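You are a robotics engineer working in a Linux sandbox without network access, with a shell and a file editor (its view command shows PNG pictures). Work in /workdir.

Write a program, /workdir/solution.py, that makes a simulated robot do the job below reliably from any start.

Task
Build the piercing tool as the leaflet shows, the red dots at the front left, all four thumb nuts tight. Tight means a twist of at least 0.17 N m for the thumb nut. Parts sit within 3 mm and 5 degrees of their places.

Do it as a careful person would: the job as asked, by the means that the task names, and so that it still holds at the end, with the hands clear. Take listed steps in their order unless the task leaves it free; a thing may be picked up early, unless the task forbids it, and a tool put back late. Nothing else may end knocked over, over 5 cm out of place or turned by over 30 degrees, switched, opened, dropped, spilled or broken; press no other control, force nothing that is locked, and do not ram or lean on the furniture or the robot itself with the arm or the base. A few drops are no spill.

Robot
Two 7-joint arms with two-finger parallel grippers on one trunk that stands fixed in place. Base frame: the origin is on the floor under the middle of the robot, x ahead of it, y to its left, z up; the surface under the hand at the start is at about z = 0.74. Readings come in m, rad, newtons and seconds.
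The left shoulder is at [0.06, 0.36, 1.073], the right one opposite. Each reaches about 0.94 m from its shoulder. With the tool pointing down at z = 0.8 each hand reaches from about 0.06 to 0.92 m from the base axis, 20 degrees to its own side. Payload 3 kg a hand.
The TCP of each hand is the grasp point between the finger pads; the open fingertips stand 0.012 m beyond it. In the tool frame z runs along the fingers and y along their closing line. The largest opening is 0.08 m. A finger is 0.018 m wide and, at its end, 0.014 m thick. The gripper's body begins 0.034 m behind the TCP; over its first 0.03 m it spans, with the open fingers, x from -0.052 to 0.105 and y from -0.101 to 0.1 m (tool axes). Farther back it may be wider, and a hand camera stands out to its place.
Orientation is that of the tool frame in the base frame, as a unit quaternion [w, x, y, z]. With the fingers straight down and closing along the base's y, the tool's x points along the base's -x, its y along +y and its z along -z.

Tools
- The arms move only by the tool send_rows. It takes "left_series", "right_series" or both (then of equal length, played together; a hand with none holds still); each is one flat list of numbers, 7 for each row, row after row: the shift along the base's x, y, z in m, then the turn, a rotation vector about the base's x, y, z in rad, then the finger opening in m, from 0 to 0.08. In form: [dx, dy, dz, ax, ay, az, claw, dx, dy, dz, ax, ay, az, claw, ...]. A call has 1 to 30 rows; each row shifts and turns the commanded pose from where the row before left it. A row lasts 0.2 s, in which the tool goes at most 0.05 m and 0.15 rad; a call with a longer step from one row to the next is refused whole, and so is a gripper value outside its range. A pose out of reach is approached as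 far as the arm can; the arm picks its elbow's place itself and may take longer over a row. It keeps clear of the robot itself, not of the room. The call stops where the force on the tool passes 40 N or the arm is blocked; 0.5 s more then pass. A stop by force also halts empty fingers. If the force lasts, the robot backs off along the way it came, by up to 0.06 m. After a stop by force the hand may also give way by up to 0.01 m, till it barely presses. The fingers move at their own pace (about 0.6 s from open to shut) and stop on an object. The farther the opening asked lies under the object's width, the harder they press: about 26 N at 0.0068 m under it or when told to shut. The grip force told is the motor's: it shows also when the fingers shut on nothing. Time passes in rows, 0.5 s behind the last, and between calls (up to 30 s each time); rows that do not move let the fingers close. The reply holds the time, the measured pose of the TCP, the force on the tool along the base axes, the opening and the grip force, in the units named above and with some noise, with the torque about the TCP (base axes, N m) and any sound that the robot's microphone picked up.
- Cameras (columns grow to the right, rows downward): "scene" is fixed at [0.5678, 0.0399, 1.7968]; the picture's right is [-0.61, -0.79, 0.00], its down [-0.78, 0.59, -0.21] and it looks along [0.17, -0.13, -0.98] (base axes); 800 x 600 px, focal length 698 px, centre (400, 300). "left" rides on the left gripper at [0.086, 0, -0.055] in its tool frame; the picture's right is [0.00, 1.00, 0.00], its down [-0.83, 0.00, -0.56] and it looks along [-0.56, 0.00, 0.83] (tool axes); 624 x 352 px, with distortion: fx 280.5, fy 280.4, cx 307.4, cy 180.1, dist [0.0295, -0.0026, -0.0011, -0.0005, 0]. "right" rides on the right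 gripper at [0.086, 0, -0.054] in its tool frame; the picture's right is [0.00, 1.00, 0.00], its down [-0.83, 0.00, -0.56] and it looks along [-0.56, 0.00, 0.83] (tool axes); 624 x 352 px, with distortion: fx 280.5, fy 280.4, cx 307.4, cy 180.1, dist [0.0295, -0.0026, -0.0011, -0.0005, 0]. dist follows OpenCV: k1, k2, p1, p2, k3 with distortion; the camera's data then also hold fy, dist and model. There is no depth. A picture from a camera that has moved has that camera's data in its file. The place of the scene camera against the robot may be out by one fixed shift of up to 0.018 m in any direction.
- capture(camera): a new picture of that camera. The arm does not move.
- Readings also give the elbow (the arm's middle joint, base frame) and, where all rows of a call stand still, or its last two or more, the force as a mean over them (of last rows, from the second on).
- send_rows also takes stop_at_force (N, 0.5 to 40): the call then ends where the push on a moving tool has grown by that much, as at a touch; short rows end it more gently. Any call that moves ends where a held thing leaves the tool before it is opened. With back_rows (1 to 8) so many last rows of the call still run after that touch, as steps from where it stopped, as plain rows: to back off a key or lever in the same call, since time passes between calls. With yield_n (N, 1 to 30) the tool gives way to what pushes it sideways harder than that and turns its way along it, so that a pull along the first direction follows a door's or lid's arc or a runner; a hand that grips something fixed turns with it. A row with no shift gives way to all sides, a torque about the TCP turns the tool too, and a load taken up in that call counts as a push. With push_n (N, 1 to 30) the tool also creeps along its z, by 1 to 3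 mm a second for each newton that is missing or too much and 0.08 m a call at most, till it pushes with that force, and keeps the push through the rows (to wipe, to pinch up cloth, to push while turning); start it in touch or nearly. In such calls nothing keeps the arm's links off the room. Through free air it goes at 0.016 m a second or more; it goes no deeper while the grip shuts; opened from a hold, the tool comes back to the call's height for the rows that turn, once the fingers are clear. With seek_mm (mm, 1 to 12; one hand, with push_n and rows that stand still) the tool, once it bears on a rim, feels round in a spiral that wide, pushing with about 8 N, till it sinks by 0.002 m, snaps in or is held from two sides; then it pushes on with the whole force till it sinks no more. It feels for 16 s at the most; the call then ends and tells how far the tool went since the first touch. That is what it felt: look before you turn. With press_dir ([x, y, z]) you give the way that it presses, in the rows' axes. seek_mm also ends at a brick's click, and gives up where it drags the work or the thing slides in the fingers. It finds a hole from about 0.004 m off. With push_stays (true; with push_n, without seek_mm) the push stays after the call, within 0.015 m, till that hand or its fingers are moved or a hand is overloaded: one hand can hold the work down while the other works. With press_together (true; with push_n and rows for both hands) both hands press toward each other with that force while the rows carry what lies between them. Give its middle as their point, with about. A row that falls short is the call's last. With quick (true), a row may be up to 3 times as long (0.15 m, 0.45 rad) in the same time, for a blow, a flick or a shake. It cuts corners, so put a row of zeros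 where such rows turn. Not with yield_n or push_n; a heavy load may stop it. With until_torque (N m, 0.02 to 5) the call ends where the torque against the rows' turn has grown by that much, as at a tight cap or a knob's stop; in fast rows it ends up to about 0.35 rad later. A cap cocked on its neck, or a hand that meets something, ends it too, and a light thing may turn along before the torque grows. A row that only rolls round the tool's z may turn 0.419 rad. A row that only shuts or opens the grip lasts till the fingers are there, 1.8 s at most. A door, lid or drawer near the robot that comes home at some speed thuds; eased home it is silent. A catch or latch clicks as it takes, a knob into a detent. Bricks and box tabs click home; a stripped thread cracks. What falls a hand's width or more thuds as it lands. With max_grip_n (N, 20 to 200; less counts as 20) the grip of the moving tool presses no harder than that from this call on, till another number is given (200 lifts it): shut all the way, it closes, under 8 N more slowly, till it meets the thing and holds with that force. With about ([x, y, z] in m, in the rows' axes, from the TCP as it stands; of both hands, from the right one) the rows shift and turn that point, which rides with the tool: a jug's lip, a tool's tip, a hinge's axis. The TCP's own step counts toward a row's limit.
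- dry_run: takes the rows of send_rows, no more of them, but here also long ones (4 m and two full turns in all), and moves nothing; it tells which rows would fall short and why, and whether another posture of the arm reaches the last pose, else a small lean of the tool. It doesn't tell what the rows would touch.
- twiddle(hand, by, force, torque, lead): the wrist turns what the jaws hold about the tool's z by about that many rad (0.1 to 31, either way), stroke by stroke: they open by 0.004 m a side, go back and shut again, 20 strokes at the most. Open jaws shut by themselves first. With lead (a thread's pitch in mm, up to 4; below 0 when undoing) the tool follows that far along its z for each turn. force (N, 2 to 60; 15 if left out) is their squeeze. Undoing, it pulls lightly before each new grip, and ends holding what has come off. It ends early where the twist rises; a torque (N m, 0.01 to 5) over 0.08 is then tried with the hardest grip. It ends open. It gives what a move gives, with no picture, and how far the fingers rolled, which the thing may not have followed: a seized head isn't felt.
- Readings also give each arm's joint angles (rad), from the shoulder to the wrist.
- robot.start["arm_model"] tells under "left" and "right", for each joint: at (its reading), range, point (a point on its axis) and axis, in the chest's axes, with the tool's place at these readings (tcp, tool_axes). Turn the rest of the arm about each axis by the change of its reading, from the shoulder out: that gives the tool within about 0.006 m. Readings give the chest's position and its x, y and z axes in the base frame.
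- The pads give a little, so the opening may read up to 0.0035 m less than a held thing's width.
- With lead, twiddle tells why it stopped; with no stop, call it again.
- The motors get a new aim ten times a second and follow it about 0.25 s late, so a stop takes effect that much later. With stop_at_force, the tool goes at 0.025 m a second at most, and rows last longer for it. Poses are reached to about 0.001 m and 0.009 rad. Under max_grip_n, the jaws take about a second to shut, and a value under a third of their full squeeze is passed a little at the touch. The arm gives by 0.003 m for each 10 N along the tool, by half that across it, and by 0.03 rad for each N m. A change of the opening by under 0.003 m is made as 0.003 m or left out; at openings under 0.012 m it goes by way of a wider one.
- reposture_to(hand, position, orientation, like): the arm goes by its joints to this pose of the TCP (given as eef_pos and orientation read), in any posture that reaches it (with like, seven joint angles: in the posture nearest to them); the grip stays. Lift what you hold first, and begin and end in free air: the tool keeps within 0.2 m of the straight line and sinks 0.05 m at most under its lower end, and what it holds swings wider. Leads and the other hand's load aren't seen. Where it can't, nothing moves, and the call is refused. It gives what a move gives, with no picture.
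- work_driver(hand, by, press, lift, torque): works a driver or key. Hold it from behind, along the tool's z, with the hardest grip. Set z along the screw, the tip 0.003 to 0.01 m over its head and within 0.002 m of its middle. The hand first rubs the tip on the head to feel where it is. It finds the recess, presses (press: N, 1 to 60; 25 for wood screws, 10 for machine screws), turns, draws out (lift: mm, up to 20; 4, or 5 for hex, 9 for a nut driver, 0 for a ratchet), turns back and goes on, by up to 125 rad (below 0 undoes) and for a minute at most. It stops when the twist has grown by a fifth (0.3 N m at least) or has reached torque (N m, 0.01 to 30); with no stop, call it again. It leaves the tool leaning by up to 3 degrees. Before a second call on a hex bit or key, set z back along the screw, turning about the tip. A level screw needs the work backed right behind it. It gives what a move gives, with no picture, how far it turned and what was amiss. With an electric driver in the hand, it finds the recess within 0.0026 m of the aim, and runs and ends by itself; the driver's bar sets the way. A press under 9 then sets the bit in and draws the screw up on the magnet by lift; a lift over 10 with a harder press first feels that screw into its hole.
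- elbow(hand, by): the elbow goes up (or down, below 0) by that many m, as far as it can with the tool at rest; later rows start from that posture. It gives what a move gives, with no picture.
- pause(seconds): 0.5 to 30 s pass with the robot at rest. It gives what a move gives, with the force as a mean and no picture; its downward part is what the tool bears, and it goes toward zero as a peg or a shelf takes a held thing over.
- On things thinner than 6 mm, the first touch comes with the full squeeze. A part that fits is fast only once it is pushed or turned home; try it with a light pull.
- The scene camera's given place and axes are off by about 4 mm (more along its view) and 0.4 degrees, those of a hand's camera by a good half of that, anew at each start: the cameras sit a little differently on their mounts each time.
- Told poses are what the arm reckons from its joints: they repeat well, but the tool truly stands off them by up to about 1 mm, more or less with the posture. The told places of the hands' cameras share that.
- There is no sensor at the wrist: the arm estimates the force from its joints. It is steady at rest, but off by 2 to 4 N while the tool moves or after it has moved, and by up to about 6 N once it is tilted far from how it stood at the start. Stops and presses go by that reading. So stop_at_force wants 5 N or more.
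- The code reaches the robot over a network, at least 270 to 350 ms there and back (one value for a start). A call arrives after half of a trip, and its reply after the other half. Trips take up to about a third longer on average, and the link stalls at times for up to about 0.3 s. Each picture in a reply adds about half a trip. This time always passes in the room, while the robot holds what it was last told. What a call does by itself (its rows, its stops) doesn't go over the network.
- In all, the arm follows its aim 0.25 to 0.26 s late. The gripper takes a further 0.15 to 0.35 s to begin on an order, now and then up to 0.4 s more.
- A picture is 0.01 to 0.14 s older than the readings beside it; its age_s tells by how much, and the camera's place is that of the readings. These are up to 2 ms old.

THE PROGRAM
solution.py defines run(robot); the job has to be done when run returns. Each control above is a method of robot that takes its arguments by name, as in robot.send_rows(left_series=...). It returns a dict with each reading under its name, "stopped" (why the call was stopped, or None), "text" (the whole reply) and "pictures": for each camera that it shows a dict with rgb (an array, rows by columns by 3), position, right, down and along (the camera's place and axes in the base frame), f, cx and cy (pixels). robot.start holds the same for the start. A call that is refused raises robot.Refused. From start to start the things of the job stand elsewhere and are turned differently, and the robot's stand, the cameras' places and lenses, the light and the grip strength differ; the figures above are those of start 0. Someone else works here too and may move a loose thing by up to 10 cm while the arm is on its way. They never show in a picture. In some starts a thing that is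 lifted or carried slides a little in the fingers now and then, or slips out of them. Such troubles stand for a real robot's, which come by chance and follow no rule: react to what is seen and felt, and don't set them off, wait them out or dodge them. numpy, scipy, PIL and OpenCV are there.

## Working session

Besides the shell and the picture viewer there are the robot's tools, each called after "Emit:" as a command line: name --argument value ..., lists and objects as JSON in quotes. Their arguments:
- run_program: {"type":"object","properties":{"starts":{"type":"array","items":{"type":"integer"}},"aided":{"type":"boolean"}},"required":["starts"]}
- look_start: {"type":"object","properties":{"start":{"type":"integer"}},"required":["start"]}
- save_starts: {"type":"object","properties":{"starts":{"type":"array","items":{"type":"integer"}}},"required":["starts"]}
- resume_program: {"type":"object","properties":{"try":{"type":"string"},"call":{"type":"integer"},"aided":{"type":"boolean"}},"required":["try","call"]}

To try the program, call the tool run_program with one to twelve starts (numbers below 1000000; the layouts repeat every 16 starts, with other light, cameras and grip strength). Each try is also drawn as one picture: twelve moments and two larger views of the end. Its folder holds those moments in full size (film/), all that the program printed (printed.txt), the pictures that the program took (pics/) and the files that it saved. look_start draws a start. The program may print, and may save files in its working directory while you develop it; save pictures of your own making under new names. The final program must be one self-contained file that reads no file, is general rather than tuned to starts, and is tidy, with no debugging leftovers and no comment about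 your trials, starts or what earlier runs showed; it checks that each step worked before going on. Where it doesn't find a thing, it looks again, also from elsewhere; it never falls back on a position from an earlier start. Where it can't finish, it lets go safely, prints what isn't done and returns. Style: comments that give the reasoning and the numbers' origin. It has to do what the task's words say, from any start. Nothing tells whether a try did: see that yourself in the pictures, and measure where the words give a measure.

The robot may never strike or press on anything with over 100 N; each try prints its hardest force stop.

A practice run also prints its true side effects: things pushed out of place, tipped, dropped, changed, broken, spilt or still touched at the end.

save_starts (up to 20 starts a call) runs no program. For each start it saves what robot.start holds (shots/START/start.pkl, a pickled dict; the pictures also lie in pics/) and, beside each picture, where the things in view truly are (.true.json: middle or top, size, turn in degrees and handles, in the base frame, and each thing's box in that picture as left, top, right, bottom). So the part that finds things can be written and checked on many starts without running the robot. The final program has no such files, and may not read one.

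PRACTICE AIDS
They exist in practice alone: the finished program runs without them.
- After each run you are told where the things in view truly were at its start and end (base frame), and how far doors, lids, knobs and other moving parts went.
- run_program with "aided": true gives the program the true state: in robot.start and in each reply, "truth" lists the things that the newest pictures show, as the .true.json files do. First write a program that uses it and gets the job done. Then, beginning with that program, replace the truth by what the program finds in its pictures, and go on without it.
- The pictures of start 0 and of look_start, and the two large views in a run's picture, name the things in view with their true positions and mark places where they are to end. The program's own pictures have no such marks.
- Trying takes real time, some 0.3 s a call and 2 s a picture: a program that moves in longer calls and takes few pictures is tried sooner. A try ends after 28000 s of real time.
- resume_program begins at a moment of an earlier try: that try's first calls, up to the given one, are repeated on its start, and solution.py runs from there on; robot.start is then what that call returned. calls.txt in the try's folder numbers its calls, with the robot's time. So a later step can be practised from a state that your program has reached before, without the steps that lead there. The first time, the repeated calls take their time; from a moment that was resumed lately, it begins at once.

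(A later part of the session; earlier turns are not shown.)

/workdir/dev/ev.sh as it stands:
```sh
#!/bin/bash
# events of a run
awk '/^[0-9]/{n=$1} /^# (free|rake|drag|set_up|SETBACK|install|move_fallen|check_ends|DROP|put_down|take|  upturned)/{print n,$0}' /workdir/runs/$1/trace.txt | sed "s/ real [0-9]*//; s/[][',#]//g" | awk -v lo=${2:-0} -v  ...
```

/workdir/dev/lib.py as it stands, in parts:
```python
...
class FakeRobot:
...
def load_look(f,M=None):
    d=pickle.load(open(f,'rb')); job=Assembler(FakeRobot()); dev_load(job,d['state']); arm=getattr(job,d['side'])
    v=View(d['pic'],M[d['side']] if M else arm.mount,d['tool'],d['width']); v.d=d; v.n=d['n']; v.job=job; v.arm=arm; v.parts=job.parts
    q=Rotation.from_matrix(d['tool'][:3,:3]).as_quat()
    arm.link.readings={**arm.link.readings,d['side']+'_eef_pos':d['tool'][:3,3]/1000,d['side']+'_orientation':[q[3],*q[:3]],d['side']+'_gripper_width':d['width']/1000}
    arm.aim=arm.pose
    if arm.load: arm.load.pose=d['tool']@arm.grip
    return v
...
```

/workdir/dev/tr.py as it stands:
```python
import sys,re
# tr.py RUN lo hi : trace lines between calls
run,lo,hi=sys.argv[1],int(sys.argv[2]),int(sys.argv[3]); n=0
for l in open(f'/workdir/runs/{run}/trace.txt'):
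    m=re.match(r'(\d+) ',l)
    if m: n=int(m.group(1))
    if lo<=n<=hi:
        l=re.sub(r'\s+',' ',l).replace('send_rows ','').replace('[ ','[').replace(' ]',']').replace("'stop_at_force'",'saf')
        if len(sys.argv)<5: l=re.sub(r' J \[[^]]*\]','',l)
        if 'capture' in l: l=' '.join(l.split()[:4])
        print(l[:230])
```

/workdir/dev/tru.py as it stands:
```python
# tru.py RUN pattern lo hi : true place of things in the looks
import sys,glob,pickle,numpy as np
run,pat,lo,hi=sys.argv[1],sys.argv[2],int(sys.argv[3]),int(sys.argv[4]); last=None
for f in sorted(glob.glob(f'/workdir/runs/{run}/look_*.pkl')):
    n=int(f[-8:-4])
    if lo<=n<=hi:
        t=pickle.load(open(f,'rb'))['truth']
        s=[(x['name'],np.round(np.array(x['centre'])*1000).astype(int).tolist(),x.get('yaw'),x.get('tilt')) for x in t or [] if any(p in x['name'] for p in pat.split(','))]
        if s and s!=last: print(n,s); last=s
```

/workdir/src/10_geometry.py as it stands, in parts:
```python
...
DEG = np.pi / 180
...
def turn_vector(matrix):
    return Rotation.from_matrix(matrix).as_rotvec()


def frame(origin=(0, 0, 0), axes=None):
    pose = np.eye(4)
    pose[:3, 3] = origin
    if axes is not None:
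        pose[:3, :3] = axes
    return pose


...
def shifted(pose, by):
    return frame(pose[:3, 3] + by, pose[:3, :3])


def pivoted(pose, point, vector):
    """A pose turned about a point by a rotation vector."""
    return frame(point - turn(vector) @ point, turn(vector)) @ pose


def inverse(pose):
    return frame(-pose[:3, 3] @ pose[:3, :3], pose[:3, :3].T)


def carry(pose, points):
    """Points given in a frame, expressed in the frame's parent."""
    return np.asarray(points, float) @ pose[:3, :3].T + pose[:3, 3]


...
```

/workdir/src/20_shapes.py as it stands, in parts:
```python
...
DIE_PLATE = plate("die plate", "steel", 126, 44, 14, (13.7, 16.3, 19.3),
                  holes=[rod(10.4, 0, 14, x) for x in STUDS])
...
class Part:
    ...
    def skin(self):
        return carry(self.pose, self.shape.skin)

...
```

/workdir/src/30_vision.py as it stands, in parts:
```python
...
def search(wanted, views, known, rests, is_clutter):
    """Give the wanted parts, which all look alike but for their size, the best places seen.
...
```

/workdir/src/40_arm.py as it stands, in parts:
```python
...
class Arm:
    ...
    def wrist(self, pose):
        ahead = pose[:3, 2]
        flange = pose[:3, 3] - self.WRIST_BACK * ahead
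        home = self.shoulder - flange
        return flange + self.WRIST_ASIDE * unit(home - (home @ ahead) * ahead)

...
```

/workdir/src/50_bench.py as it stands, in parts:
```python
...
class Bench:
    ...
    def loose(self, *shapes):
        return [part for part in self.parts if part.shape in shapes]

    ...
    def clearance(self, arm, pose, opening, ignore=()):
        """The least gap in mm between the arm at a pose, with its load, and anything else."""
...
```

Emit:
run_program --starts '[140,141,142,145,147,148,149,150]' --aided true

```text
start 140: the program ran to its end; ended at 1754 s after 867 calls; force stops 0; side effects: none; picture: runs/069_start140/film.png
truly, at the start (base frame, m): bolster middle [0.822, -0.121, 0.796], turned -95.0 degrees; die plate middle [0.891, -0.337, 0.747], turned -60.0 degrees; small die button middle [0.745, 0.057, 0.751], turned -80.0 degrees; small punch middle [0.927, 0.138, 0.773], turned -100.0 degrees; medium die button middle [0.651, 0.07, 0.751], turned -79.0 degrees; medium punch middle [0.918, 0.088, 0.773], turned -100.0 degrees; large die button middle [0.767, 0.125, 0.751], turned -56.0 degrees; large punch middle [0.936, 0.187, 0.773], turned -100.0 degrees; spacer middle [0.798, 0.072, 0.746], turned -92.0 degrees; spacer middle [0.618, 0.033, 0.746], turned -109.0 degrees; stripper plate middle [0.775, -0.334, 0.745], turned -92.0 degrees; die spring middle [0.631, 0.225, 0.77], turned -71.0 degrees; die spring middle [0.71, 0.188, 0.77], turned -94.0 degrees; punch holder middle [0.798, -0.466, 0.761], turned -10.0 degrees; backing plate middle [0.692, -0.308, 0.75], turned -110.0 degrees; thumb nut middle [0.614, -0.166, 0.747], turned -71.0 degrees
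truly, at the end (base frame, m): bolster middle [0.696, -0.048, 0.796], turned -89.0 degrees; die plate middle [0.696, -0.048, 0.772], turned -89.0 degrees; small punch middle [0.696, -0.022, 0.823], turned -11.0 degrees; medium punch middle [0.696, -0.046, 0.823], turned -33.0 degrees; large punch middle [0.696, -0.073, 0.823], turned -47.0 degrees; spacer middle [0.697, -0.1, 0.785], turned -122.0 degrees; spacer middle [0.695, 0.004, 0.785], turned -159.0 degrees; stripper plate middle [0.696, -0.048, 0.796], turned -89.0 degrees; die spring middle [0.697, -0.145, 0.795], turned 126.0 degrees; die spring middle [0.695, 0.053, 0.795], turned -104.0 degrees; punch holder middle [0.696, -0.048, 0.847], turned -89.0 degrees; backing plate middle [0.696, -0.048, 0.85], turned -89.0 degrees; thumb nut middle [0.695, 0.004, 0.815], turned 157.0 degrees; thumb nut middle [0.697, -0.1, 0.873], turned -82.0 degrees; thumb nut middle [0.697, -0.1, 0.815], turned 109.0 degrees; thumb nut middle [0.695, 0.004, 0.873], turned 153.0 degrees
DROP large punch 643 DROP thumb nut 744 in place: upper right thumb nut
all is built

start 141: the program ran to its end; ended at 1545 s after 777 calls; force stops 0; side effects: none; picture: runs/069_start141/film.png
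truly, at the start (base frame, m): bolster middle [0.819, -0.12, 0.796], turned -98.0 degrees; die plate middle [0.904, -0.352, 0.747], turned -60.0 degrees; small die button middle [0.668, 0.15, 0.751], turned -86.0 degrees; small punch middle [0.876, 0.114, 0.773], turned -107.0 degrees; medium die button middle [0.653, 0.038, 0.751], turned -123.0 degrees; medium punch middle [0.861, 0.067, 0.773], turned -107.0 degrees; large die button middle [0.719, 0.003, 0.751], turned -101.0 degrees; large punch middle [0.891, 0.162, 0.773], turned -107.0 degrees; spacer middle [0.769, 0.059, 0.746], turned -68.0 degrees; spacer middle [0.755, 0.109, 0.746], turned -81.0 degrees; stripper plate middle [0.764, -0.365, 0.745], turned -57.0 degrees; die spring middle [0.68, 0.214, 0.77], turned -66.0 degrees; die spring middle [0.761, 0.23, 0.77], turned -99.0 degrees; punch holder middle [0.676, -0.474, 0.761], turned 2.0 degrees; backing plate middle [0.615, -0.343, 0.75], turned -91.0 degrees; thumb nut middle [0.694, -0.038, 0.747], turned -81.0 degrees
truly, at the end (base frame, m): bolster middle [0.708, -0.028, 0.796], turned -90.0 degrees; die plate middle [0.708, -0.028, 0.772], turned -90.0 degrees; small punch middle [0.707, -0.002, 0.823], turned -17.0 degrees; medium punch middle [0.708, -0.026, 0.823], turned -16.0 degrees; large punch middle [0.708, -0.054, 0.823], turned -38.0 degrees; spacer middle [0.708, -0.08, 0.785], turned 41.0 degrees; stripper plate middle [0.708, -0.028, 0.796], turned -89.0 degrees; die spring middle [0.706, 0.069, 0.795], turned -77.0 degrees; die spring middle [0.708, -0.126, 0.795], turned 101.0 degrees; punch holder middle [0.708, -0.028, 0.847], turned -90.0 degrees; backing plate middle [0.708, -0.028, 0.85], turned -90.0 degrees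; thumb nut middle [0.707, 0.024, 0.873], turned 153.0 degrees; thumb nut middle [0.707, 0.024, 0.815], turned -7.0 degrees; thumb nut middle [0.708, -0.08, 0.815], turned -174.0 degrees; thumb nut middle [0.708, -0.08, 0.873], turned 116.0 degrees
DROP medium die button 320 in place: upper right thumb nut
all is built

start 142: the program ran to its end; ended at 2351 s after 1198 calls; force stops 0; side effects: none; picture: runs/069_start142/film.png
truly, at the start (base frame, m): bolster middle [0.754, -0.14, 0.796], turned -89.0 degrees; die plate middle [0.884, -0.254, 0.747], turned -86.0 degrees; small die button middle [0.729, 0.209, 0.751], turned -82.0 degrees; small punch middle [0.862, 0.035, 0.773], turned -99.0 degrees; medium die button middle [0.785, 0.033, 0.751], turned -123.0 degrees; medium punch middle [0.854, -0.014, 0.773], turned -99.0 degrees; large die button middle [0.661, 0.03, 0.751], turned -66.0 degrees; large punch middle [0.869, 0.084, 0.773], turned -99.0 degrees; spacer middle [0.615, 0.014, 0.746], turned -94.0 degrees; spacer middle [0.603, 0.103, 0.746], turned -69.0 degrees; stripper plate middle [0.802, -0.344, 0.745], turned -77.0 degrees; die spring middle [0.603, 0.148, 0.77], turned -99.0 degrees; die spring middle [0.693, 0.169, 0.77], turned -97.0 degrees; punch holder middle [0.759, -0.494, 0.761], turned 17.0 degrees; backing plate middle [0.594, -0.335, 0.75], turned -89.0 degrees; thumb nut middle [0.615, -0.069, 0.747], turned -115.0 degrees
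truly, at the end (base frame, m): bolster middle [0.705, -0.026, 0.796], turned -88.0 degrees; die plate middle [0.705, -0.026, 0.772], turned -88.0 degrees; small punch middle [0.704, 0.0, 0.823], turned -2.0 degrees; medium punch middle [0.705, -0.024, 0.823], turned -14.0 degrees; large punch middle [0.706, -0.051, 0.823], turned -35.0 degrees; spacer middle [0.707, -0.078, 0.785], turned 71.0 degrees; stripper plate middle [0.705, -0.026, 0.796], turned -88.0 degrees; die spring middle [0.708, -0.124, 0.795], turned 111.0 degrees; die spring middle [0.701, 0.074, 0.795], turned -107.0 degrees; punch holder middle [0.705, -0.026, 0.847], turned -88.0 degrees; backing plate middle [0.705, -0.026, 0.85], turned -88.0 degrees; thumb nut middle [0.707, -0.078, 0.815], turned 140.0 degrees; thumb nut middle [0.707, -0.078, 0.873], turned 163.0 degrees; thumb nut middle [0.703, 0.026, 0.815], turned 119.0 degrees; thumb nut middle [0.704, 0.026, 0.873], turned 149.0 degrees
 stopped in row 7 (right hand): the arm was blocked; the commanded pose is now the measured one
STOP 374 stopped in row 2 (right hand): the arm was blocked; the commanded pose is now the measured one
STOP 391 stopped in row 7 (right hand): the arm was blocked (forearm on something outside); the commanded pose is now t
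STOP 393 stopped in row 2 (right hand): the arm was blocked; the commanded pose is now the measured one
STOP 407 stopped in row 8 (right hand): the arm was blocked (forearm on something outside); the commanded pose is now t
STOP 409 stopped in row 2 (right hand): the arm was blocked; the commanded pose is now the measured one
STOP 423 stopped in row 1 (right hand): the arm was blocked; the commanded pose is now the measured one
STOP 424 stopped in row 7 (right hand): the arm was blocked; the commanded pose is now the measured one
STOP 425 stopped in row 1 (right hand): the arm was blocked (forearm on something outside); the commanded pose is now t
setback: the die plate does not show where it should be
STOP 492 stopped in row 1 (right hand): the arm was blocked; the commanded pose is now the measured one
STOP 493 stopped in row 8 (right hand): the arm was blocked (forearm on something outside); the commanded pose is now t
STOP 495 stopped in row 4 (right hand): the arm was blocked; the commanded pose is now the measured one
STOP 512 stopped in row 2 (right hand): the arm was blocked; the commanded pose is now the measured one
STOP 514 stopped in row 2 (right hand): the arm was blocked; the commanded pose is now the measured one
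STOP 529 stopped in row 8 (right hand): the arm was blocked (forearm on something outside); the commanded pose is now t
STOP 531 stopped in row 2 (right hand): the arm was blocked (hand on something outside); the commanded pose is now the 
STOP 545 stopped in row 1 (right hand): the arm was blocked; the commanded pose is now the measured one
STOP 546 stopped in row 8 (right hand): the arm was blocked (forearm on something outside); the commanded pose is now t
STOP 548 stopped in row 2 (right hand): the arm was blocked; the commanded pose is now the measured one
STOP 563 stopped in row 9 (right hand): the arm was blocked (forearm on something outside); the commanded pose is now t
STOP 564 stopped in row 1 (right hand): the arm was blocked (forearm on something outside); the commanded pose is now t
setback: the die plate does not show where it should be
DROP medium punch 1041 in place: upper right thumb nut
all is built

start 145: the program ran to its end; ended at 2472 s after 1413 calls; force stops 0; side effects: none; picture: runs/069_start145/film.png
truly, at the start (base frame, m): bolster middle [0.769, -0.139, 0.796], turned -98.0 degrees; die plate middle [0.914, -0.234, 0.747], turned -79.0 degrees; small die button middle [0.799, 0.204, 0.751], turned -110.0 degrees; small punch middle [0.897, 0.12, 0.773], turned -71.0 degrees; medium die button middle [0.779, 0.028, 0.751], turned -67.0 degrees; medium punch middle [0.913, 0.073, 0.773], turned -71.0 degrees; large die button middle [0.795, 0.143, 0.751], turned -108.0 degrees; large punch middle [0.88, 0.167, 0.773], turned -71.0 degrees; spacer middle [0.636, 0.066, 0.746], turned -78.0 degrees; spacer middle [0.695, 0.069, 0.746], turned -72.0 degrees; stripper plate middle [0.788, -0.355, 0.745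], turned -76.0 degrees; die spring middle [0.656, 0.237, 0.77], turned -64.0 degrees; die spring middle [0.73, 0.219, 0.77], turned -105.0 degrees; punch holder middle [0.719, -0.5, 0.761], turned -17.0 degrees; backing plate middle [0.641, -0.363, 0.75], turned -75.0 degrees; thumb nut middle [0.594, -0.089, 0.747], turned -96.0 degrees
truly, at the end (base frame, m): bolster middle [0.702, -0.028, 0.796], turned -88.0 degrees; die plate middle [0.702, -0.028, 0.772], turned -88.0 degrees; small punch middle [0.701, -0.002, 0.823], turned 19.0 degrees; medium punch middle [0.702, -0.026, 0.823], turned 11.0 degrees; large punch middle [0.889, 0.033, 0.747], turned -102.0 degrees; spacer middle [0.704, -0.08, 0.785], turned 57.0 degrees; stripper plate middle [0.702, -0.028, 0.796], turned -88.0 degrees; die spring middle [0.707, -0.126, 0.795], turned 152.0 degrees; die spring middle [0.697, 0.072, 0.795], turned -115.0 degrees; punch holder middle [0.702, -0.028, 0.847], turned -88.0 degrees; backing plate middle [0.641, -0.363, 0.75], turned -75.0 degrees; thumb nut middle [0.594, -0.089, 0.747], turned -96.0 degrees; thumb nut middle [0.704, -0.08, 0.815], turned 170.0 degrees; thumb nut middle [0.59, -0.15, 0.747], turned -86.0 degrees; thumb nut middle [0.7, 0.024, 0.815], turned 90.0 degrees
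setback: the medium die button does not show where it should be
setback: no hand can get at the medium die button
DROP large die button 668 DROP spacer 846 DROP die spring 1008 DROP large punch 1175 setback: no hand can get at the large punch
setback: no hand can get at the large punch
setback: no hand can get at the large punch
setback: no hand can get at the large punch
giving up: 5 attempts have failed
not done: large punch, backing plate, upper left thumb nut, upper right thumb nut

start 147: the program ran to its end; ended at 2804 s after 1510 calls; force stops 0; side effects: none; picture: runs/069_start147/film.png
truly, at the start (base frame, m): bolster middle [0.786, -0.113, 0.796], turned -78.0 degrees; die plate middle [0.868, -0.35, 0.747], turned -73.0 degrees; small die button middle [0.803, 0.177, 0.751], turned -92.0 degrees; small punch middle [0.854, 0.165, 0.773], turned -87.0 degrees; medium die button middle [0.67, 0.033, 0.751], turned -70.0 degrees; medium punch middle [0.857, 0.115, 0.773], turned -87.0 degrees; large die button middle [0.764, 0.133, 0.751], turned -64.0 degrees; large punch middle [0.852, 0.215, 0.773], turned -87.0 degrees; spacer middle [0.698, 0.083, 0.746], turned -119.0 degrees; spacer middle [0.635, 0.098, 0.746], turned -98.0 degrees; stripper plate middle [0.715, -0.337, 0.745], turned -99.0 degrees; die spring middle [0.717, 0.246, 0.77], turned -94.0 degrees; die spring middle [0.782, 0.257, 0.77], turned -78.0 degrees; punch holder middle [0.695, -0.458, 0.761], turned 4.0 degrees; backing plate middle [0.603, -0.332, 0.75], turned -94.0 degrees; thumb nut middle [0.647, -0.021, 0.747], turned -64.0 degrees
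truly, at the end (base frame, m): bolster middle [0.695, -0.048, 0.796], turned -89.0 degrees; die plate middle [0.695, -0.049, 0.772], turned -89.0 degrees; small punch middle [0.695, -0.022, 0.823], turned -176.0 degrees; medium punch middle [0.695, -0.046, 0.823], turned -13.0 degrees; large punch middle [0.696, -0.073, 0.823], turned -42.0 degrees; spacer middle [0.696, -0.1, 0.785], turned 179.0 degrees; stripper plate middle [0.695, -0.049, 0.796], turned -89.0 degrees; die spring middle [0.696, -0.146, 0.795], turned 97.0 degrees; die spring middle [0.693, 0.051, 0.795], turned -98.0 degrees; punch holder middle [0.695, -0.048, 0.847], turned -89.0 degrees; backing plate middle [0.695, -0.048, 0.85], turned -89.0 degrees; thumb nut middle [0.696, -0.1, 0.815], turned 154.0 degrees; thumb nut middle [0.694, 0.004, 0.873], turned -143.0 degrees; thumb nut middle [0.694, 0.004, 0.815], turned -164.0 degrees; thumb nut middle [0.696, -0.1, 0.873], turned -59.0 degrees
setback: what was held has slipped out
DROP spacer 182 DROP spacer 496 DROP thumb nut 660 setback: the punch holder has slid too far to be carried over the tool
DROP small punch 897 setback: the small punch does not show where it should be
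setback: the small punch does not show where it should be
DROP large punch 1255 setback: what was held has slipped out
in place: upper right thumb nut
all is built

start 148: the program ran to its end; ended at 1638 s after 861 calls; force stops 0; side effects: none; picture: runs/069_start148/film.png
truly, at the start (base frame, m): bolster middle [0.752, -0.096, 0.796], turned -93.0 degrees; die plate middle [0.865, -0.298, 0.747], turned -74.0 degrees; small die button middle [0.66, 0.178, 0.751], turned -114.0 degrees; small punch middle [0.851, 0.026, 0.773], turned -84.0 degrees; medium die button middle [0.78, 0.077, 0.751], turned -112.0 degrees; medium punch middle [0.856, -0.024, 0.773], turned -84.0 degrees; large die button middle [0.849, 0.153, 0.751], turned -101.0 degrees; large punch middle [0.845, 0.076, 0.773], turned -84.0 degrees; spacer middle [0.583, -0.036, 0.746], turned -125.0 degrees; spacer middle [0.608, 0.103, 0.746], turned -89.0 degrees; stripper plate middle [0.782, -0.32, 0.745], turned -98.0 degrees; die spring middle [0.615, 0.17, 0.77], turned -78.0 degrees; die spring middle [0.731, 0.186, 0.77], turned -67.0 degrees; punch holder middle [0.823, -0.51, 0.761], turned 28.0 degrees; backing plate middle [0.686, -0.342, 0.75], turned -105.0 degrees; thumb nut middle [0.668, 0.031, 0.747], turned -123.0 degrees
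truly, at the end (base frame, m): bolster middle [0.681, -0.05, 0.796], turned -87.0 degrees; die plate middle [0.681, -0.049, 0.772], turned -87.0 degrees; small punch middle [0.68, -0.024, 0.823], turned 41.0 degrees; medium punch middle [0.682, -0.048, 0.823], turned 17.0 degrees; large punch middle [0.683, -0.075, 0.823], turned -34.0 degrees; spacer middle [0.684, -0.102, 0.785], turned -25.0 degrees; stripper plate middle [0.682, -0.05, 0.796], turned -87.0 degrees; die spring middle [0.686, -0.147, 0.795], turned 122.0 degrees; die spring middle [0.676, 0.051, 0.795], turned -77.0 degrees; punch holder middle [0.682, -0.05, 0.847], turned -87.0 degrees; backing plate middle [0.682, -0.05, 0.85], turned -87.0 degrees; thumb nut middle [0.684, -0.102, 0.815], turned 122.0 degrees; thumb nut middle [0.679, 0.002, 0.874], turned 140.0 degrees; thumb nut middle [0.679, 0.002, 0.815], turned -175.0 degrees; thumb nut middle [0.684, -0.102, 0.873], turned 163.0 degrees
setback: what was held has slipped out
setback: what was held has slipped out
in place: upper right thumb nut
all is built

start 149: the program ran to its end; ended at 1351 s after 722 calls; force stops 0; side effects: none; picture: runs/069_start149/film.png
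truly, at the start (base frame, m): bolster middle [0.766, -0.135, 0.796], turned -104.0 degrees; die plate middle [0.901, -0.229, 0.747], turned -110.0 degrees; small die button middle [0.815, 0.198, 0.751], turned -90.0 degrees; small punch middle [0.879, 0.109, 0.773], turned -86.0 degrees; medium die button middle [0.816, 0.088, 0.751], turned -80.0 degrees; medium punch middle [0.883, 0.059, 0.773], turned -86.0 degrees; large die button middle [0.791, 0.03, 0.751], turned -57.0 degrees; large punch middle [0.876, 0.159, 0.773], turned -86.0 degrees; spacer middle [0.748, 0.092, 0.746], turned -101.0 degrees; spacer middle [0.584, 0.05, 0.746], turned -55.0 degrees; stripper plate middle [0.766, -0.374, 0.745], turned -121.0 degrees; die spring middle [0.691, 0.173, 0.77], turned -113.0 degrees; die spring middle [0.785, 0.25, 0.77], turned -63.0 degrees; punch holder middle [0.726, -0.511, 0.761], turned 15.0 degrees; backing plate middle [0.626, -0.361, 0.75], turned -109.0 degrees; thumb nut middle [0.667, -0.008, 0.747], turned -77.0 degrees
truly, at the end (base frame, m): bolster middle [0.703, -0.027, 0.796], turned -88.0 degrees; die plate middle [0.704, -0.027, 0.772], turned -88.0 degrees; small punch middle [0.702, -0.002, 0.823], turned -3.0 degrees; medium punch middle [0.703, -0.026, 0.823], turned 6.0 degrees; large punch middle [0.704, -0.053, 0.823], turned -8.0 degrees; spacer middle [0.705, -0.08, 0.785], turned 38.0 degrees; stripper plate middle [0.704, -0.027, 0.796], turned -88.0 degrees; die spring middle [0.699, 0.072, 0.795], turned -124.0 degrees; die spring middle [0.707, -0.125, 0.795], turned 128.0 degrees; punch holder middle [0.703, -0.028, 0.847], turned -88.0 degrees; backing plate middle [0.703, -0.027, 0.85], turned -88.0 degrees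; thumb nut middle [0.705, -0.079, 0.815], turned -179.0 degrees; thumb nut middle [0.702, 0.024, 0.873], turned 145.0 degrees; thumb nut middle [0.702, 0.025, 0.815], turned 138.0 degrees; thumb nut middle [0.705, -0.08, 0.874], turned 159.0 degrees
in place: upper right thumb nut
all is built

start 150: the program ran to its end; ended at 2243 s after 1141 calls; force stops 0; side effects: none; picture: runs/069_start150/film.png
truly, at the start (base frame, m): bolster middle [0.773, -0.11, 0.796], turned -73.0 degrees; die plate middle [0.93, -0.306, 0.747], turned -87.0 degrees; small die button middle [0.753, 0.143, 0.751], turned -58.0 degrees; small punch middle [0.911, 0.162, 0.773], turned -127.0 degrees; medium die button middle [0.803, 0.048, 0.751], turned -101.0 degrees; medium punch middle [0.881, 0.121, 0.773], turned -127.0 degrees; large die button middle [0.648, 0.003, 0.751], turned -87.0 degrees; large punch middle [0.941, 0.202, 0.773], turned -127.0 degrees; spacer middle [0.804, 0.11, 0.746], turned -88.0 degrees; spacer middle [0.697, 0.074, 0.746], turned -91.0 degrees; stripper plate middle [0.816, -0.345, 0.745], turned -82.0 degrees; die spring middle [0.598, 0.227, 0.77], turned -76.0 degrees; die spring middle [0.741, 0.232, 0.77], turned -110.0 degrees; punch holder middle [0.751, -0.479, 0.761], turned 2.0 degrees; backing plate middle [0.713, -0.339, 0.75], turned -87.0 degrees; thumb nut middle [0.614, -0.04, 0.747], turned -74.0 degrees
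truly, at the end (base frame, m): bolster middle [0.69, -0.049, 0.796], turned -86.0 degrees; die plate middle [0.691, -0.049, 0.772], turned -86.0 degrees; small punch middle [0.689, -0.023, 0.823], turned -37.0 degrees; medium punch middle [0.69, -0.047, 0.823], turned -57.0 degrees; large punch middle [0.692, -0.074, 0.823], turned 125.0 degrees; spacer middle [0.694, -0.1, 0.785], turned 38.0 degrees; stripper plate middle [0.691, -0.049, 0.796], turned -86.0 degrees; die spring middle [0.698, -0.147, 0.795], turned 28.0 degrees; die spring middle [0.683, 0.051, 0.795], turned -122.0 degrees; punch holder middle [0.69, -0.049, 0.847], turned -86.0 degrees; backing plate middle [0.691, -0.049, 0.85], turned -86.0 degrees; thumb nut middle [0.694, -0.101, 0.815], turned 52.0 degrees; thumb nut middle [0.687, 0.003, 0.873], turned 162.0 degrees; thumb nut middle [0.687, 0.003, 0.815], turned 127.0 degrees; thumb nut middle [0.694, -0.101, 0.873], turned 164.0 degrees
setback: the large die button does not show where it should be
setback: the die plate does not show where it should be
DROP small die button 409 setback: what was held has slipped out
in place: upper right thumb nut
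all is built
```

```bash
cd /workdir && head -c 900 runs/069_start142/printed.txt; dev/ev.sh 069_start142 0 620 | head -60; cat /tmp/fz_drop.txt | cut -c1-140
```

```text
setback: the die plate does not show where it should be
STOP 247 stopped in row 5 (right hand): the arm was blocked (forearm on something outside); the commanded pose is now t
setback: the right arm did not get to its goal (stopped in row 5 (right hand): the arm was blocked (forearm on something outside); the commanded pose is now the measured one)
STOP 308 stopped in row 1 (right hand): the arm was blocked (forearm on something outside); the commanded pose is now t
STOP 310 stopped in row 1 (right hand): the arm was blocked (forearm on something outside); the commanded pose is now t
STOP 311 stopped in row 11 (right hand): the arm was blocked (forearm on something outside); the commanded pose is now 
STOP 313 stopped in row 3 (right hand): the arm was blocked; the commanded pose is now the measured one
STOP 332 stopped in row 4 (right hand): the arm was blocked; the commanded pose is no50  free medium die button 
50  take left medium die button 
58  put_down left  
69  free large die button 
69  take left large die button 
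77  put_down left  
88  free thumb nut 
88  take right thumb nut 
98  put_down right  
159  install die plate
159  free die plate
159  free stripper plate 
159  take right stripper plate 
171  put_down right  
182  drag right die plate  
186  SETBACK the die plate does not show where it should be
239  install die plate
239  free die plate
239  drag right die plate  
247  SETBACK the right arm did not get to its goal (stopped in row 5 (right hand): the arm was blocked (forearm on something outsi
297  install die plate
297  free die plate
297  drag right die plate  
319  free die plate
319  drag right die plate  
340  free die plate
340  drag right die plate  
360  free die plate
360  drag right die plate  
380  free die plate
380  drag right die plate  
398  free die plate
398  drag right die plate  
414  free die plate
414  drag right die plate  
431  SETBACK the die plate does not show where it should be
481  install die plate
481  free die plate
481  drag right die plate  
500  free die plate
500  drag right die plate  
519  free die plate
519  drag right die plate  
536  free die plate
536  drag right die plate  
553  free die plate
553  drag right die plate  
583  SETBACK the die plate does not show where it should be
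1022 FAIL 19 25 MOVED medium punch [779.  17.] 84|setback: no hand can get at the medium punch|setback: no hand can get at the medium punch|
1041 FAIL 19 21 MOVED medium punch [809.  23.] 84|setback: no hand can get at the medium punch|setback: no hand can get at the medium punch|
1061 FAIL 21 26 MOVED small punch [798.   2.] 84|setback: no hand can get at the small punch|setback: no hand can get at the small punch|set
1062 FAIL 18 13 MOVED small punch [841.  79.] 84|setback: no hand can get at the small punch|setback: no hand can get at the small punch|set
1118 FAIL 20 21 MOVED large punch [776.  74.] 84|setback: no hand can get at the large punch|setback: no hand can get at the large punch|set
```

```bash
cd /workdir && python3 dev/tr.py 069_start142 239 247 j | grep -v support | cut -c1-210; python3 dev/tr.py 069_start142 297 319 j | grep -v support | cut -c1-210; python3 dev/tru.py 069_start142 "die plate|bolster|holder" 180 620 | cut -c1-200 | head -30; python3 dev/cl4.py 069_start142 247; cat dev/cl4.py;  dev/ev.sh 069_start142 620 700
```

```text
239 480.1 capture l
# install ['die plate'] real 481 
# shows_on ['die plate', '', ''] real 481 
# seen False 
# choose ['die plate'] real 481 
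# free ['die plate'] real 481 
# bring_plate ['die plate'] real 484 
# drag ['right', 'die plate', '', ''] real 484 
240 506.9 l 24 [-392.38 288.3 118.21] 80.0 -> [399.5 449.5 1048.3] F [0.9, -0.6, -2.0] w 79.6 0.1 J [-0.5 -0.6 0.2 2.7 0.2 1. -0.4] 
241 513.2 r 27 [530.87 255.09 -225.] 80.0 -> [930.5 -196.2 824.5] F [-0.5, -1.6, -1.5] w 80.1 0.0 J [0.1 1.3 0.1 0.9 -0.2 0.3 -3.] 
242 515.1 r 3 [-0.83 1.69 -25.52] 80.0 {saf: 15} -> [929.2 -194. 798.9] F [-1.0, -0.7, -2.3] w 80.1 0.2 J [0.1 1.4 0.1 0.8 -0.2 0.2 -3.] 
243 515.1 capture r
244 517.3 r 1 [0. 0. 0.] 0.0 -> [929.3 -194.1 798.9] F [-1.0, -0.7, -2.2] w 0.0 16.9 J [0.1 1.4 0.1 0.8 -0.2 0.2 -3.] 
245 518.6 r 1 [0. 0. 24.02] 0.0 -> [929.6 -193.9 822.8] F [0.1, -0.2, -1.3] w 0.0 16.9 J [0.1 1.3 0.1 0.9 -0.2 0.2 -3.] 
246 519.7 r 1 [0.52 0.24 0.] 0.0 -> [929.6 -194. 822.4] F [-0.2, -1.0, -2.2] w 0.0 16.2 J [0.1 1.3 0.1 0.9 -0.2 0.2 -3.] 
247 522.9 r 5 [0. 0. -48.02] 0.0 {saf: 15} -> [935.2 -204.1 805.4] F [1.3, -0.8, -3.0] w 0.0 17.0 J [0.1 1.4 0.1 0.8 -0.2 0.3 -3.] stopped in row 5 (right hand): the arm was blocked (forearm on something outsid
# SETBACK the right arm did not get to its goal (stopped in row 5 (right hand): the arm was blocked (forearm on something outside); the commanded pose is now the measured one) 
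# let_go ['left'] real 504 
297 605.7 capture l
# install ['die plate'] real 567 
# shows_on ['die plate', '', ''] real 567 
# seen False 
# choose ['die plate'] real 567 
# free ['die plate'] real 567 
# bring_plate ['die plate'] real 572 
# drag ['right', 'die plate', '', ''] real 572 
298 627.5 l 29 [-395.57 341.89 118.21] 80.0 -> [400.1 449.6 1051.] F [0.7, -0.8, -0.7] w 79.6 0.0 J [-1.2 -0.9 0.8 2.7 0.6 1.2 -0.8] 
299 630.7 reposture_to l 1 [0. 0. 0.] 0.0 {'like': [0.319, -0.143, 0.093, 2.276, 0.016, 1.007, 0.401], 'position': [0.4001, 0.4496, 1.051], 'orientation': [0.0, -0.003, 1.0, -0.001]} -> [400.3 449.8 1050.8] F [
300 637.0 r 27 [529.99 255.47 -227.] 80.0 -> [930.3 -194.4 825.1] F [-0.3, -0.5, -2.1] w 79.6 0.0 J [-0. 1.3 0.4 0.9 -0.7 0.3 -2.8] 
301 639.0 r 3 [-0.31 -0.13 -26.12] 80.0 {saf: 15} -> [929.7 -194.2 797.1] F [-0.8, -2.0, 0.2] w 79.6 0.0 J [-0. 1.4 0.4 0.8 -0.7 0.3 -2.8] 
302 639.0 capture r
303 641.5 r 1 [0. 0. 0.] 0.0 -> [930. -194.7 797.5] F [-2.2, -0.9, -1.3] w 0.0 18.7 J [-0. 1.4 0.4 0.8 -0.7 0.3 -2.8] 
304 642.7 reposture_to l 1 [0. 0. 0.] 0.0 {'like': [0.319, -0.143, 0.093, 2.276, 0.016, 1.007, 0.401], 'position': [0.4001, 0.4497, 1.0512], 'orientation': [0.001, -0.003, 1.0, -0.001]} -> [400.1 449.7 1051.3] 
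305 643.9 r 1 [0. 0. 24.02] 0.0 -> [929.4 -194.2 821.4] F [-1.4, -0.6, -1.6] w 0.0 18.5 J [-0. 1.3 0.4 0.9 -0.7 0.3 -2.8] 
306 645.0 r 1 [0.27 0.39 0.] 0.0 -> [930.4 -193.9 821.1] F [-0.4, -0.5, -2.0] w 0.0 19.5 J [-0. 1.3 0.4 0.9 -0.7 0.3 -2.8] 
307 647.7 r 4 [-0.13 -0.24 -46.12] 0.0 {saf: 15} -> [929.9 -194.3 776.1] F [-0.9, -1.8, -1.6] w 0.0 19.2 J [0. 1.5 0.4 0.7 -0.6 0.3 -2.9] 
308 649.2 r 1 [0.37 0.16 -2.12] 0.0 -> [930.2 -195.7 773.6] F [-0.6, 1.0, -1.9] w 0.0 18.8 J [0. 1.5 0.4 0.7 -0.6 0.3 -2.9] stopped in row 1 (right hand): the arm was blocked (forearm on something outside); the
309 650.2 r 1 [0.07 1.56 0.38] 0.0 -> [931.1 -195.9 774.7] F [-0.3, -2.0, -2.4] w 0.0 19.0 J [0. 1.5 0.4 0.7 -0.6 0.3 -2.9] {'the right forearm leant on something, up to 6 N': ''} 
310 651.5 r 1 [-0.83 1.76 -0.72] 0.0 -> [931.4 -194.7 777.3] F [-1.6, -1.1, -3.0] w 0.0 19.0 J [0. 1.5 0.4 0.7 -0.6 0.3 -2.9] stopped in row 1 (right hand): the arm was blocked (forearm on something outside); t
311 654.4 r 15 [-1.13 0.56 -14.32] 0.0 {saf: 6} -> [932.8 -199.2 771.] F [-1.0, 0.1, -3.2] w 0.0 19.1 J [0. 1.5 0.4 0.6 -0.6 0.3 -2.9] stopped in row 11 (right hand): the arm was blocked (forearm on something o
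312 655.5 r 1 [-2.53 5.06 -2.] 0.0 -> [931.3 -198.4 768.7] F [0.7, 1.1, -1.8] w 0.0 19.1 J [0. 1.5 0.4 0.6 -0.6 0.3 -2.9] {'the right forearm leant on something, up to 18 N': ''} 
313 656.9 r 30 [-87.25 -13.17 0.23] 0.0 {saf: 20} -> [929.3 -195.3 770.6] F [-0.9, -0.9, -3.9] w 0.0 18.8 J [0. 1.5 0.4 0.7 -0.6 0.3 -2.9] stopped in row 3 (right hand): the arm was blocked; the commanded pose 
314 658.3 r 3 [0. 0. 20.] 0.0 -> [929.5 -195.5 790.2] F [-0.8, -1.6, -4.0] w 0.0 19.1 J [0. 1.4 0.4 0.8 -0.7 0.3 -2.8] {'the right forearm leant on something, up to 4 N': ''} 
315 659.5 reposture_to l 1 [0. 0. 0.] 0.0 {'like': [0.319, -0.143, 0.093, 2.276, 0.016, 1.007, 0.401], 'position': [0.4001, 0.4497, 1.0513], 'orientation': [0.001, -0.003, 1.0, -0.001]} -> [400.1 449.7 1051.3] 
316 661.0 r 2 [0. 0. 32.8] 0.0 -> [929.9 -195.5 823.6] F [-0.4, -0.8, -4.7] w 0.0 18.2 J [-0. 1.3 0.4 0.9 -0.7 0.3 -2.8] 
317 662.6 r 1 [-0.2 0.2 0.] 80.0 -> [929.9 -195.3 823.3] F [-0.4, -0.7, -4.7] w 79.7 0.0 J [-0. 1.3 0.4 0.9 -0.7 0.3 -2.8] 
318 664.2 r 2 [0. 0. -19.02] 80.0 {saf: 15} -> [929.1 -195.3 803.9] F [-2.2, -1.2, -1.5] w 79.7 0.0 J [-0. 1.4 0.3 0.8 -0.7 0.3 -2.8] 
319 664.2 capture r
# free ['die plate'] real 603 
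# bring_plate ['die plate'] real 606 
# drag ['right', 'die plate', '', ''] real 606 
exec(open('/workdir/dev/lib.py').read())
import re
run=sys.argv[1]
for n in map(int,sys.argv[2:]):
    v=load_look(f'/workdir/runs/{run}/look_%04d.pkl'%(n-2)); job=v.job
    l=[l for l in open(f'/workdir/runs/{run}/trace.txt') if l.startswith('%d '%n)][0]
    T=v.tool.copy(); T[:3,3]=[float(x) for x in re.search(r'-> \[([^]]*)\]',l).group(1).split()]; print(T[:3])
    for p in job.parts:
        loc=carry(inverse(T),p.skin)
        for i in range(6):
            d=distance_to([HAND_BODY[i]],loc)
            if d.min()<30: print(p.name,i,d.min().round(1),loc[d.argmin()].round(),carry(T,loc[d.argmin()]))
    print('table',[(carry(T,hull_of(s,0))[:,2].min()-TABLE).round() for s in HAND_BODY])
638  install die plate
638  free die plate
638  drag right die plate  
658  free die plate
658  take right die plate 
667  put_down right  
680  take right die plate Traceback (most recent call last):
  File "/workdir/dev/cl4.py", line 5, in <module>
    v=load_look(f'/workdir/runs/{run}/look_%04d.pkl'%(n-2)); job=v.job
  File "<string>", line 32, in load_look
FileNotFoundError: [Errno 2] No such file or directory: '/workdir/runs/069_start142/look_0245.pkl'
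```

```bash
cd /workdir && cat > dev/fk.py <<'EOF'
exec(open('/workdir/dev/lib.py').read())
import re
AM=FakeRobot().start['arm_model']
def fk(side,J):
    m=AM[side]; js=m['joints'] if 'joints' in m else m
    T=np.eye(4); out=[]
    for j,q in zip(js,J):
        p=1000*np.array(j['point']); a=np.array(j['axis'])
        out.append((carry(T,p)+[0,0,1073],T[:3,:3]@a))
        T=T@pivoted(np.eye(4),p,a*(q-j['at']))
    return out,carry(T,1000*np.array(m['tcp']))+[0,0,1073]
if __name__=='__main__':
    print(AM['right'])
EOF
python3 dev/fk.py | cut -c1-1500; sed -n '247p;308p;311p' runs/069_start142/calls.txt | cut -c1-300; grep -h -c "forearm" runs/0*/trace.txt | sort | uniq -c; grep -l forearm runs/0*/trace.txt
```

```text
{'at': [0.24714, -0.14573, 0.09477, 2.19685, 0.01553, 1.08996, 0.33423], 'range': [[-2.86234, 2.86234], [-1.72788, 1.72788], [-2.86234, 2.86234], [0.10472, 3.03687], [-2.86234, 2.86234], [-0.57596, 3.12414], [-3.64774, 2.07694]], 'point': [[0.06, -0.36, 0.0], [0.06, -0.36, 0.0], [0.0155, -0.3712, 0.3127], [0.0924, -0.3438, 0.3246], [0.4497, -0.2186, 0.2201], [0.4497, -0.2186, 0.2201], [0.5328, -0.1898, 0.1131]], 'axis': [[0.0, 0.0, 1.0], [-0.2446, 0.9696, 0.0], [-0.1408, -0.0355, 0.9894], [-0.3342, 0.9424, -0.0137], [0.8377, 0.2904, -0.4626], [-0.3275, 0.9449, 0.0], [-0.0001, 0.0, -1.0]], 'slides': [False, False, False, False, False, False, False], 'tcp': [0.5328, -0.1898, 0.0131], 'tool_axes': [[-1.0, 0.0005, 0.0001], [0.0005, 1.0, 0.0], [-0.0001, 0.0, -1.0]]}
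247 522.9 s send_rows
308 649.2 s send_rows
311 654.4 s send_rows
    106 0
      1 4
      1 64
runs/064_start134/trace.txt
runs/069_start142/trace.txt
```

```bash
cd /workdir && cat > dev/fk.py <<'EOF'
exec(open('/workdir/dev/lib.py').read())
import re
from scipy.optimize import least_squares
AM=FakeRobot().start['arm_model']
def fk(side,J):
    m=AM[side]; T=np.eye(4); out=[]
    for p,a,at,q in zip(m['point'],m['axis'],m['at'],J):
        p=1000*np.array(p); a=np.array(a)
        out.append((carry(T,p)+[0,0,1073],T[:3,:3]@a))
        T=T@pivoted(np.eye(4),p,a*(q-at))
    return out,shifted(T@frame(1000*np.array(m['tcp']),np.array(m['tool_axes']).T),[0,0,1073])
def refine(side,J,T):
    def r(q):
        t=fk(side,q)[1]; return np.r_[t[:3,3]-T[:3,3],300*turn_vector(t[:3,:3]@T[:3,:3].T),(q-J)*10]
    return least_squares(r,J).x
def at_call(run,n):
    f=[f for f in sorted(glob.glob(f'/workdir/runs/{run}/look_*.pkl')) if int(f[-8:-4])<=n][-1]; v=load_look(f)
    l=[l for l in open(f'/workdir/runs/{run}/trace.txt') if l.startswith('%d '%n)][0]
    T=v.tool.copy(); T[:3,3]=[float(x) for x in re.search(r'-> \[([^]]*)\]',l).group(1).split()]
    J=np.array([float(x) for x in re.search(r' J \[([^]]*)\]',l).group(1).split()])
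    return v,T,refine(v.arm.side,J,T)
if __name__=='__main__':
  for n in map(int,sys.argv[2:]):
    v,T,J=at_call(sys.argv[1],n); o,_=fk(v.arm.side,J); job=v.job
    print(n,'lean',round(np.arccos(-T[2,2])/DEG),'elbow',o[3][0].round(),'wrist',o[5][0].round(),'model',v.arm.wrist(T).round(),'clear',round(job.clearance(v.arm,T,0,job.loose(DIE_PLATE))))
    F=frame(o[5][0],np.column_stack([np.cross(o[5][1],o[4][1]),o[5][1],o[4][1]]))
    for p in job.parts:
        loc=carry(inverse(F),p.skin); d=np.hypot(np.hypot(loc[:,0],loc[:,1]),loc[:,2].clip(0))
        if d.min()<130: print('   ',p.name,d.min().round(),'in link5',loc[d.argmin()].round(),p.skin[d.argmin()].round())
EOF
python3 dev/fk.py 069_start142 247 307 308 311 332 391 407 493 529; grep forearm runs/064_start134/trace.txt | cut -c1-60; python3 dev/tru.py 069_start142 "die plate" 150 660 | cut -c1-150 | awk 'NR%6==0' | head -20
```

```text
247 lean 40 elbow [ 383. -315. 1058.] wrist [ 740. -249.  907.] model [ 738. -239.  907.] clear 15
    bolster 130.0 in link5 [ 40. 121.  26.] [ 709. -136.  851.]
307 lean 40 elbow [ 381. -326. 1023.] wrist [ 740. -255.  880.] model [ 733. -232.  878.] clear 15
    bolster 126.0 in link5 [ -3. 125.  19.] [ 709. -136.  851.]
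308 lean 40 elbow [ 380. -325. 1019.] wrist [ 740. -255.  877.] model [ 733. -233.  875.] clear 15
    bolster 126.0 in link5 [ -4. 125.  17.] [ 709. -136.  851.]
    stripper plate 129.0 in link5 [110.  -1.  67.] [ 745. -277.  750.]
311 lean 40 elbow [ 378. -323. 1008.] wrist [ 741. -256.  874.] model [ 736. -236.  873.] clear 15
    bolster 127.0 in link5 [ -2. 126.  13.] [ 709. -136.  851.]
    stripper plate 126.0 in link5 [110.  -3.  62.] [ 745. -277.  750.]
332 lean 40 elbow [ 380. -324. 1017.] wrist [ 740. -254.  876.] model [ 733. -232.  874.] clear 15
    bolster 125.0 in link5 [ -6. 124.  16.] [ 709. -136.  851.]
    stripper plate 128.0 in link5 [110.  -1.  66.] [ 745. -277.  750.]
391 lean 40 elbow [ 379. -324. 1015.] wrist [ 740. -255.  874.] model [ 733. -233.  872.] clear 15
    bolster 126.0 in link5 [ -7. 125.  15.] [ 709. -136.  851.]
    stripper plate 126.0 in link5 [108.  -1.  65.] [ 745. -277.  750.]
407 lean 40 elbow [ 377. -321. 1005.] wrist [ 741. -255.  874.] model [ 736. -236.  873.] clear 15
    bolster 126.0 in link5 [ -2. 125.  13.] [ 709. -136.  851.]
    stripper plate 126.0 in link5 [109.  -4.  63.] [ 748. -276.  750.]
493 lean 40 elbow [ 378. -322. 1010.] wrist [ 741. -255.  874.] model [ 734. -234.  872.] clear 15
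    bolster 127.0 in link5 [ -6. 126.  14.] [ 708. -135.  851.]
    stripper plate 126.0 in link5 [109.  -1.  63.] [ 745. -277.  750.]
529 lean 40 elbow [ 377. -321. 1006.] wrist [ 741. -254.  873.] model [ 735. -234.  872.] clear 15
    bolster 126.0 in link5 [ -4. 125.  13.] [ 708. -135.  851.]
    stripper plate 125.0 in link5 [109.  -4.  61.] [ 745. -277.  750.]
523 1044.1 send_rows r 6 [ -0.04   1.5  -69.73] 0.0 {'stop_a
524 1045.2 send_rows l 1 [0. 0. 0.] 80.0  -> [ 398.4  447.5 
525 1046.2 send_rows l 1 [0. 0. 0.] 80.0  -> [ 398.4  447.5 
526 1053.1 send_rows r 30 [  0.    0.  119.9] 0.0 {'stop_at_
```

```bash
cd /workdir && python3 dev/fk.py 064_start134 523; grep -n "75 \* unit" -B4 src_bak*/50_bench.py | grep -i "fork" | head; ls runs/069_start142/film; grep -l "arm was blocked\|leant on" runs/0*/trace.txt | while read f; do echo $f $(grep -o "(\(left\|right\) hand): the arm was blocked ([a-z ]*)\|the [a-z ]* leant on [a-z]*" $f | sort | uniq -c | tr -s ' ' | tr '\n' ';'); done | cut -c1-250
```

```text
523 lean 45 elbow [ 379. -409. 1123.] wrist [ 732. -407.  950.] model [ 723. -422.  936.] clear -7
src_bak2/50_bench.py-46-        # The forearm is 55 mm in radius, and forks 75 mm to one side to hold the wrist joint.
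src_bak3/50_bench.py-48-        # The forearm is 55 mm in radius, and forks 75 mm to one side to hold the wrist joint.
src_bak4/50_bench.py-48-        # The forearm is 55 mm in radius, and forks 75 mm to one side to hold the wrist joint.
src_bak5/50_bench.py-51-        # The forearm is 55 mm in radius, and forks 75 mm to one side to hold the wrist joint.
00_0s.png
01_52s.png
02_131s.png
03_213s.png
04_346s.png
05_536s.png
06_825s.png
07_1024s.png
08_1284s.png
09_1580s.png
10_1945s.png
11_2351s.png
runs/064_start134/trace.txt 4 the right forearm leant on something;
runs/069_start142/trace.txt 13 (right hand): the arm was blocked (forearm on something outside); 1 (right hand): the arm was blocked (hand on something outside); 63 the right forearm leant on something;
```

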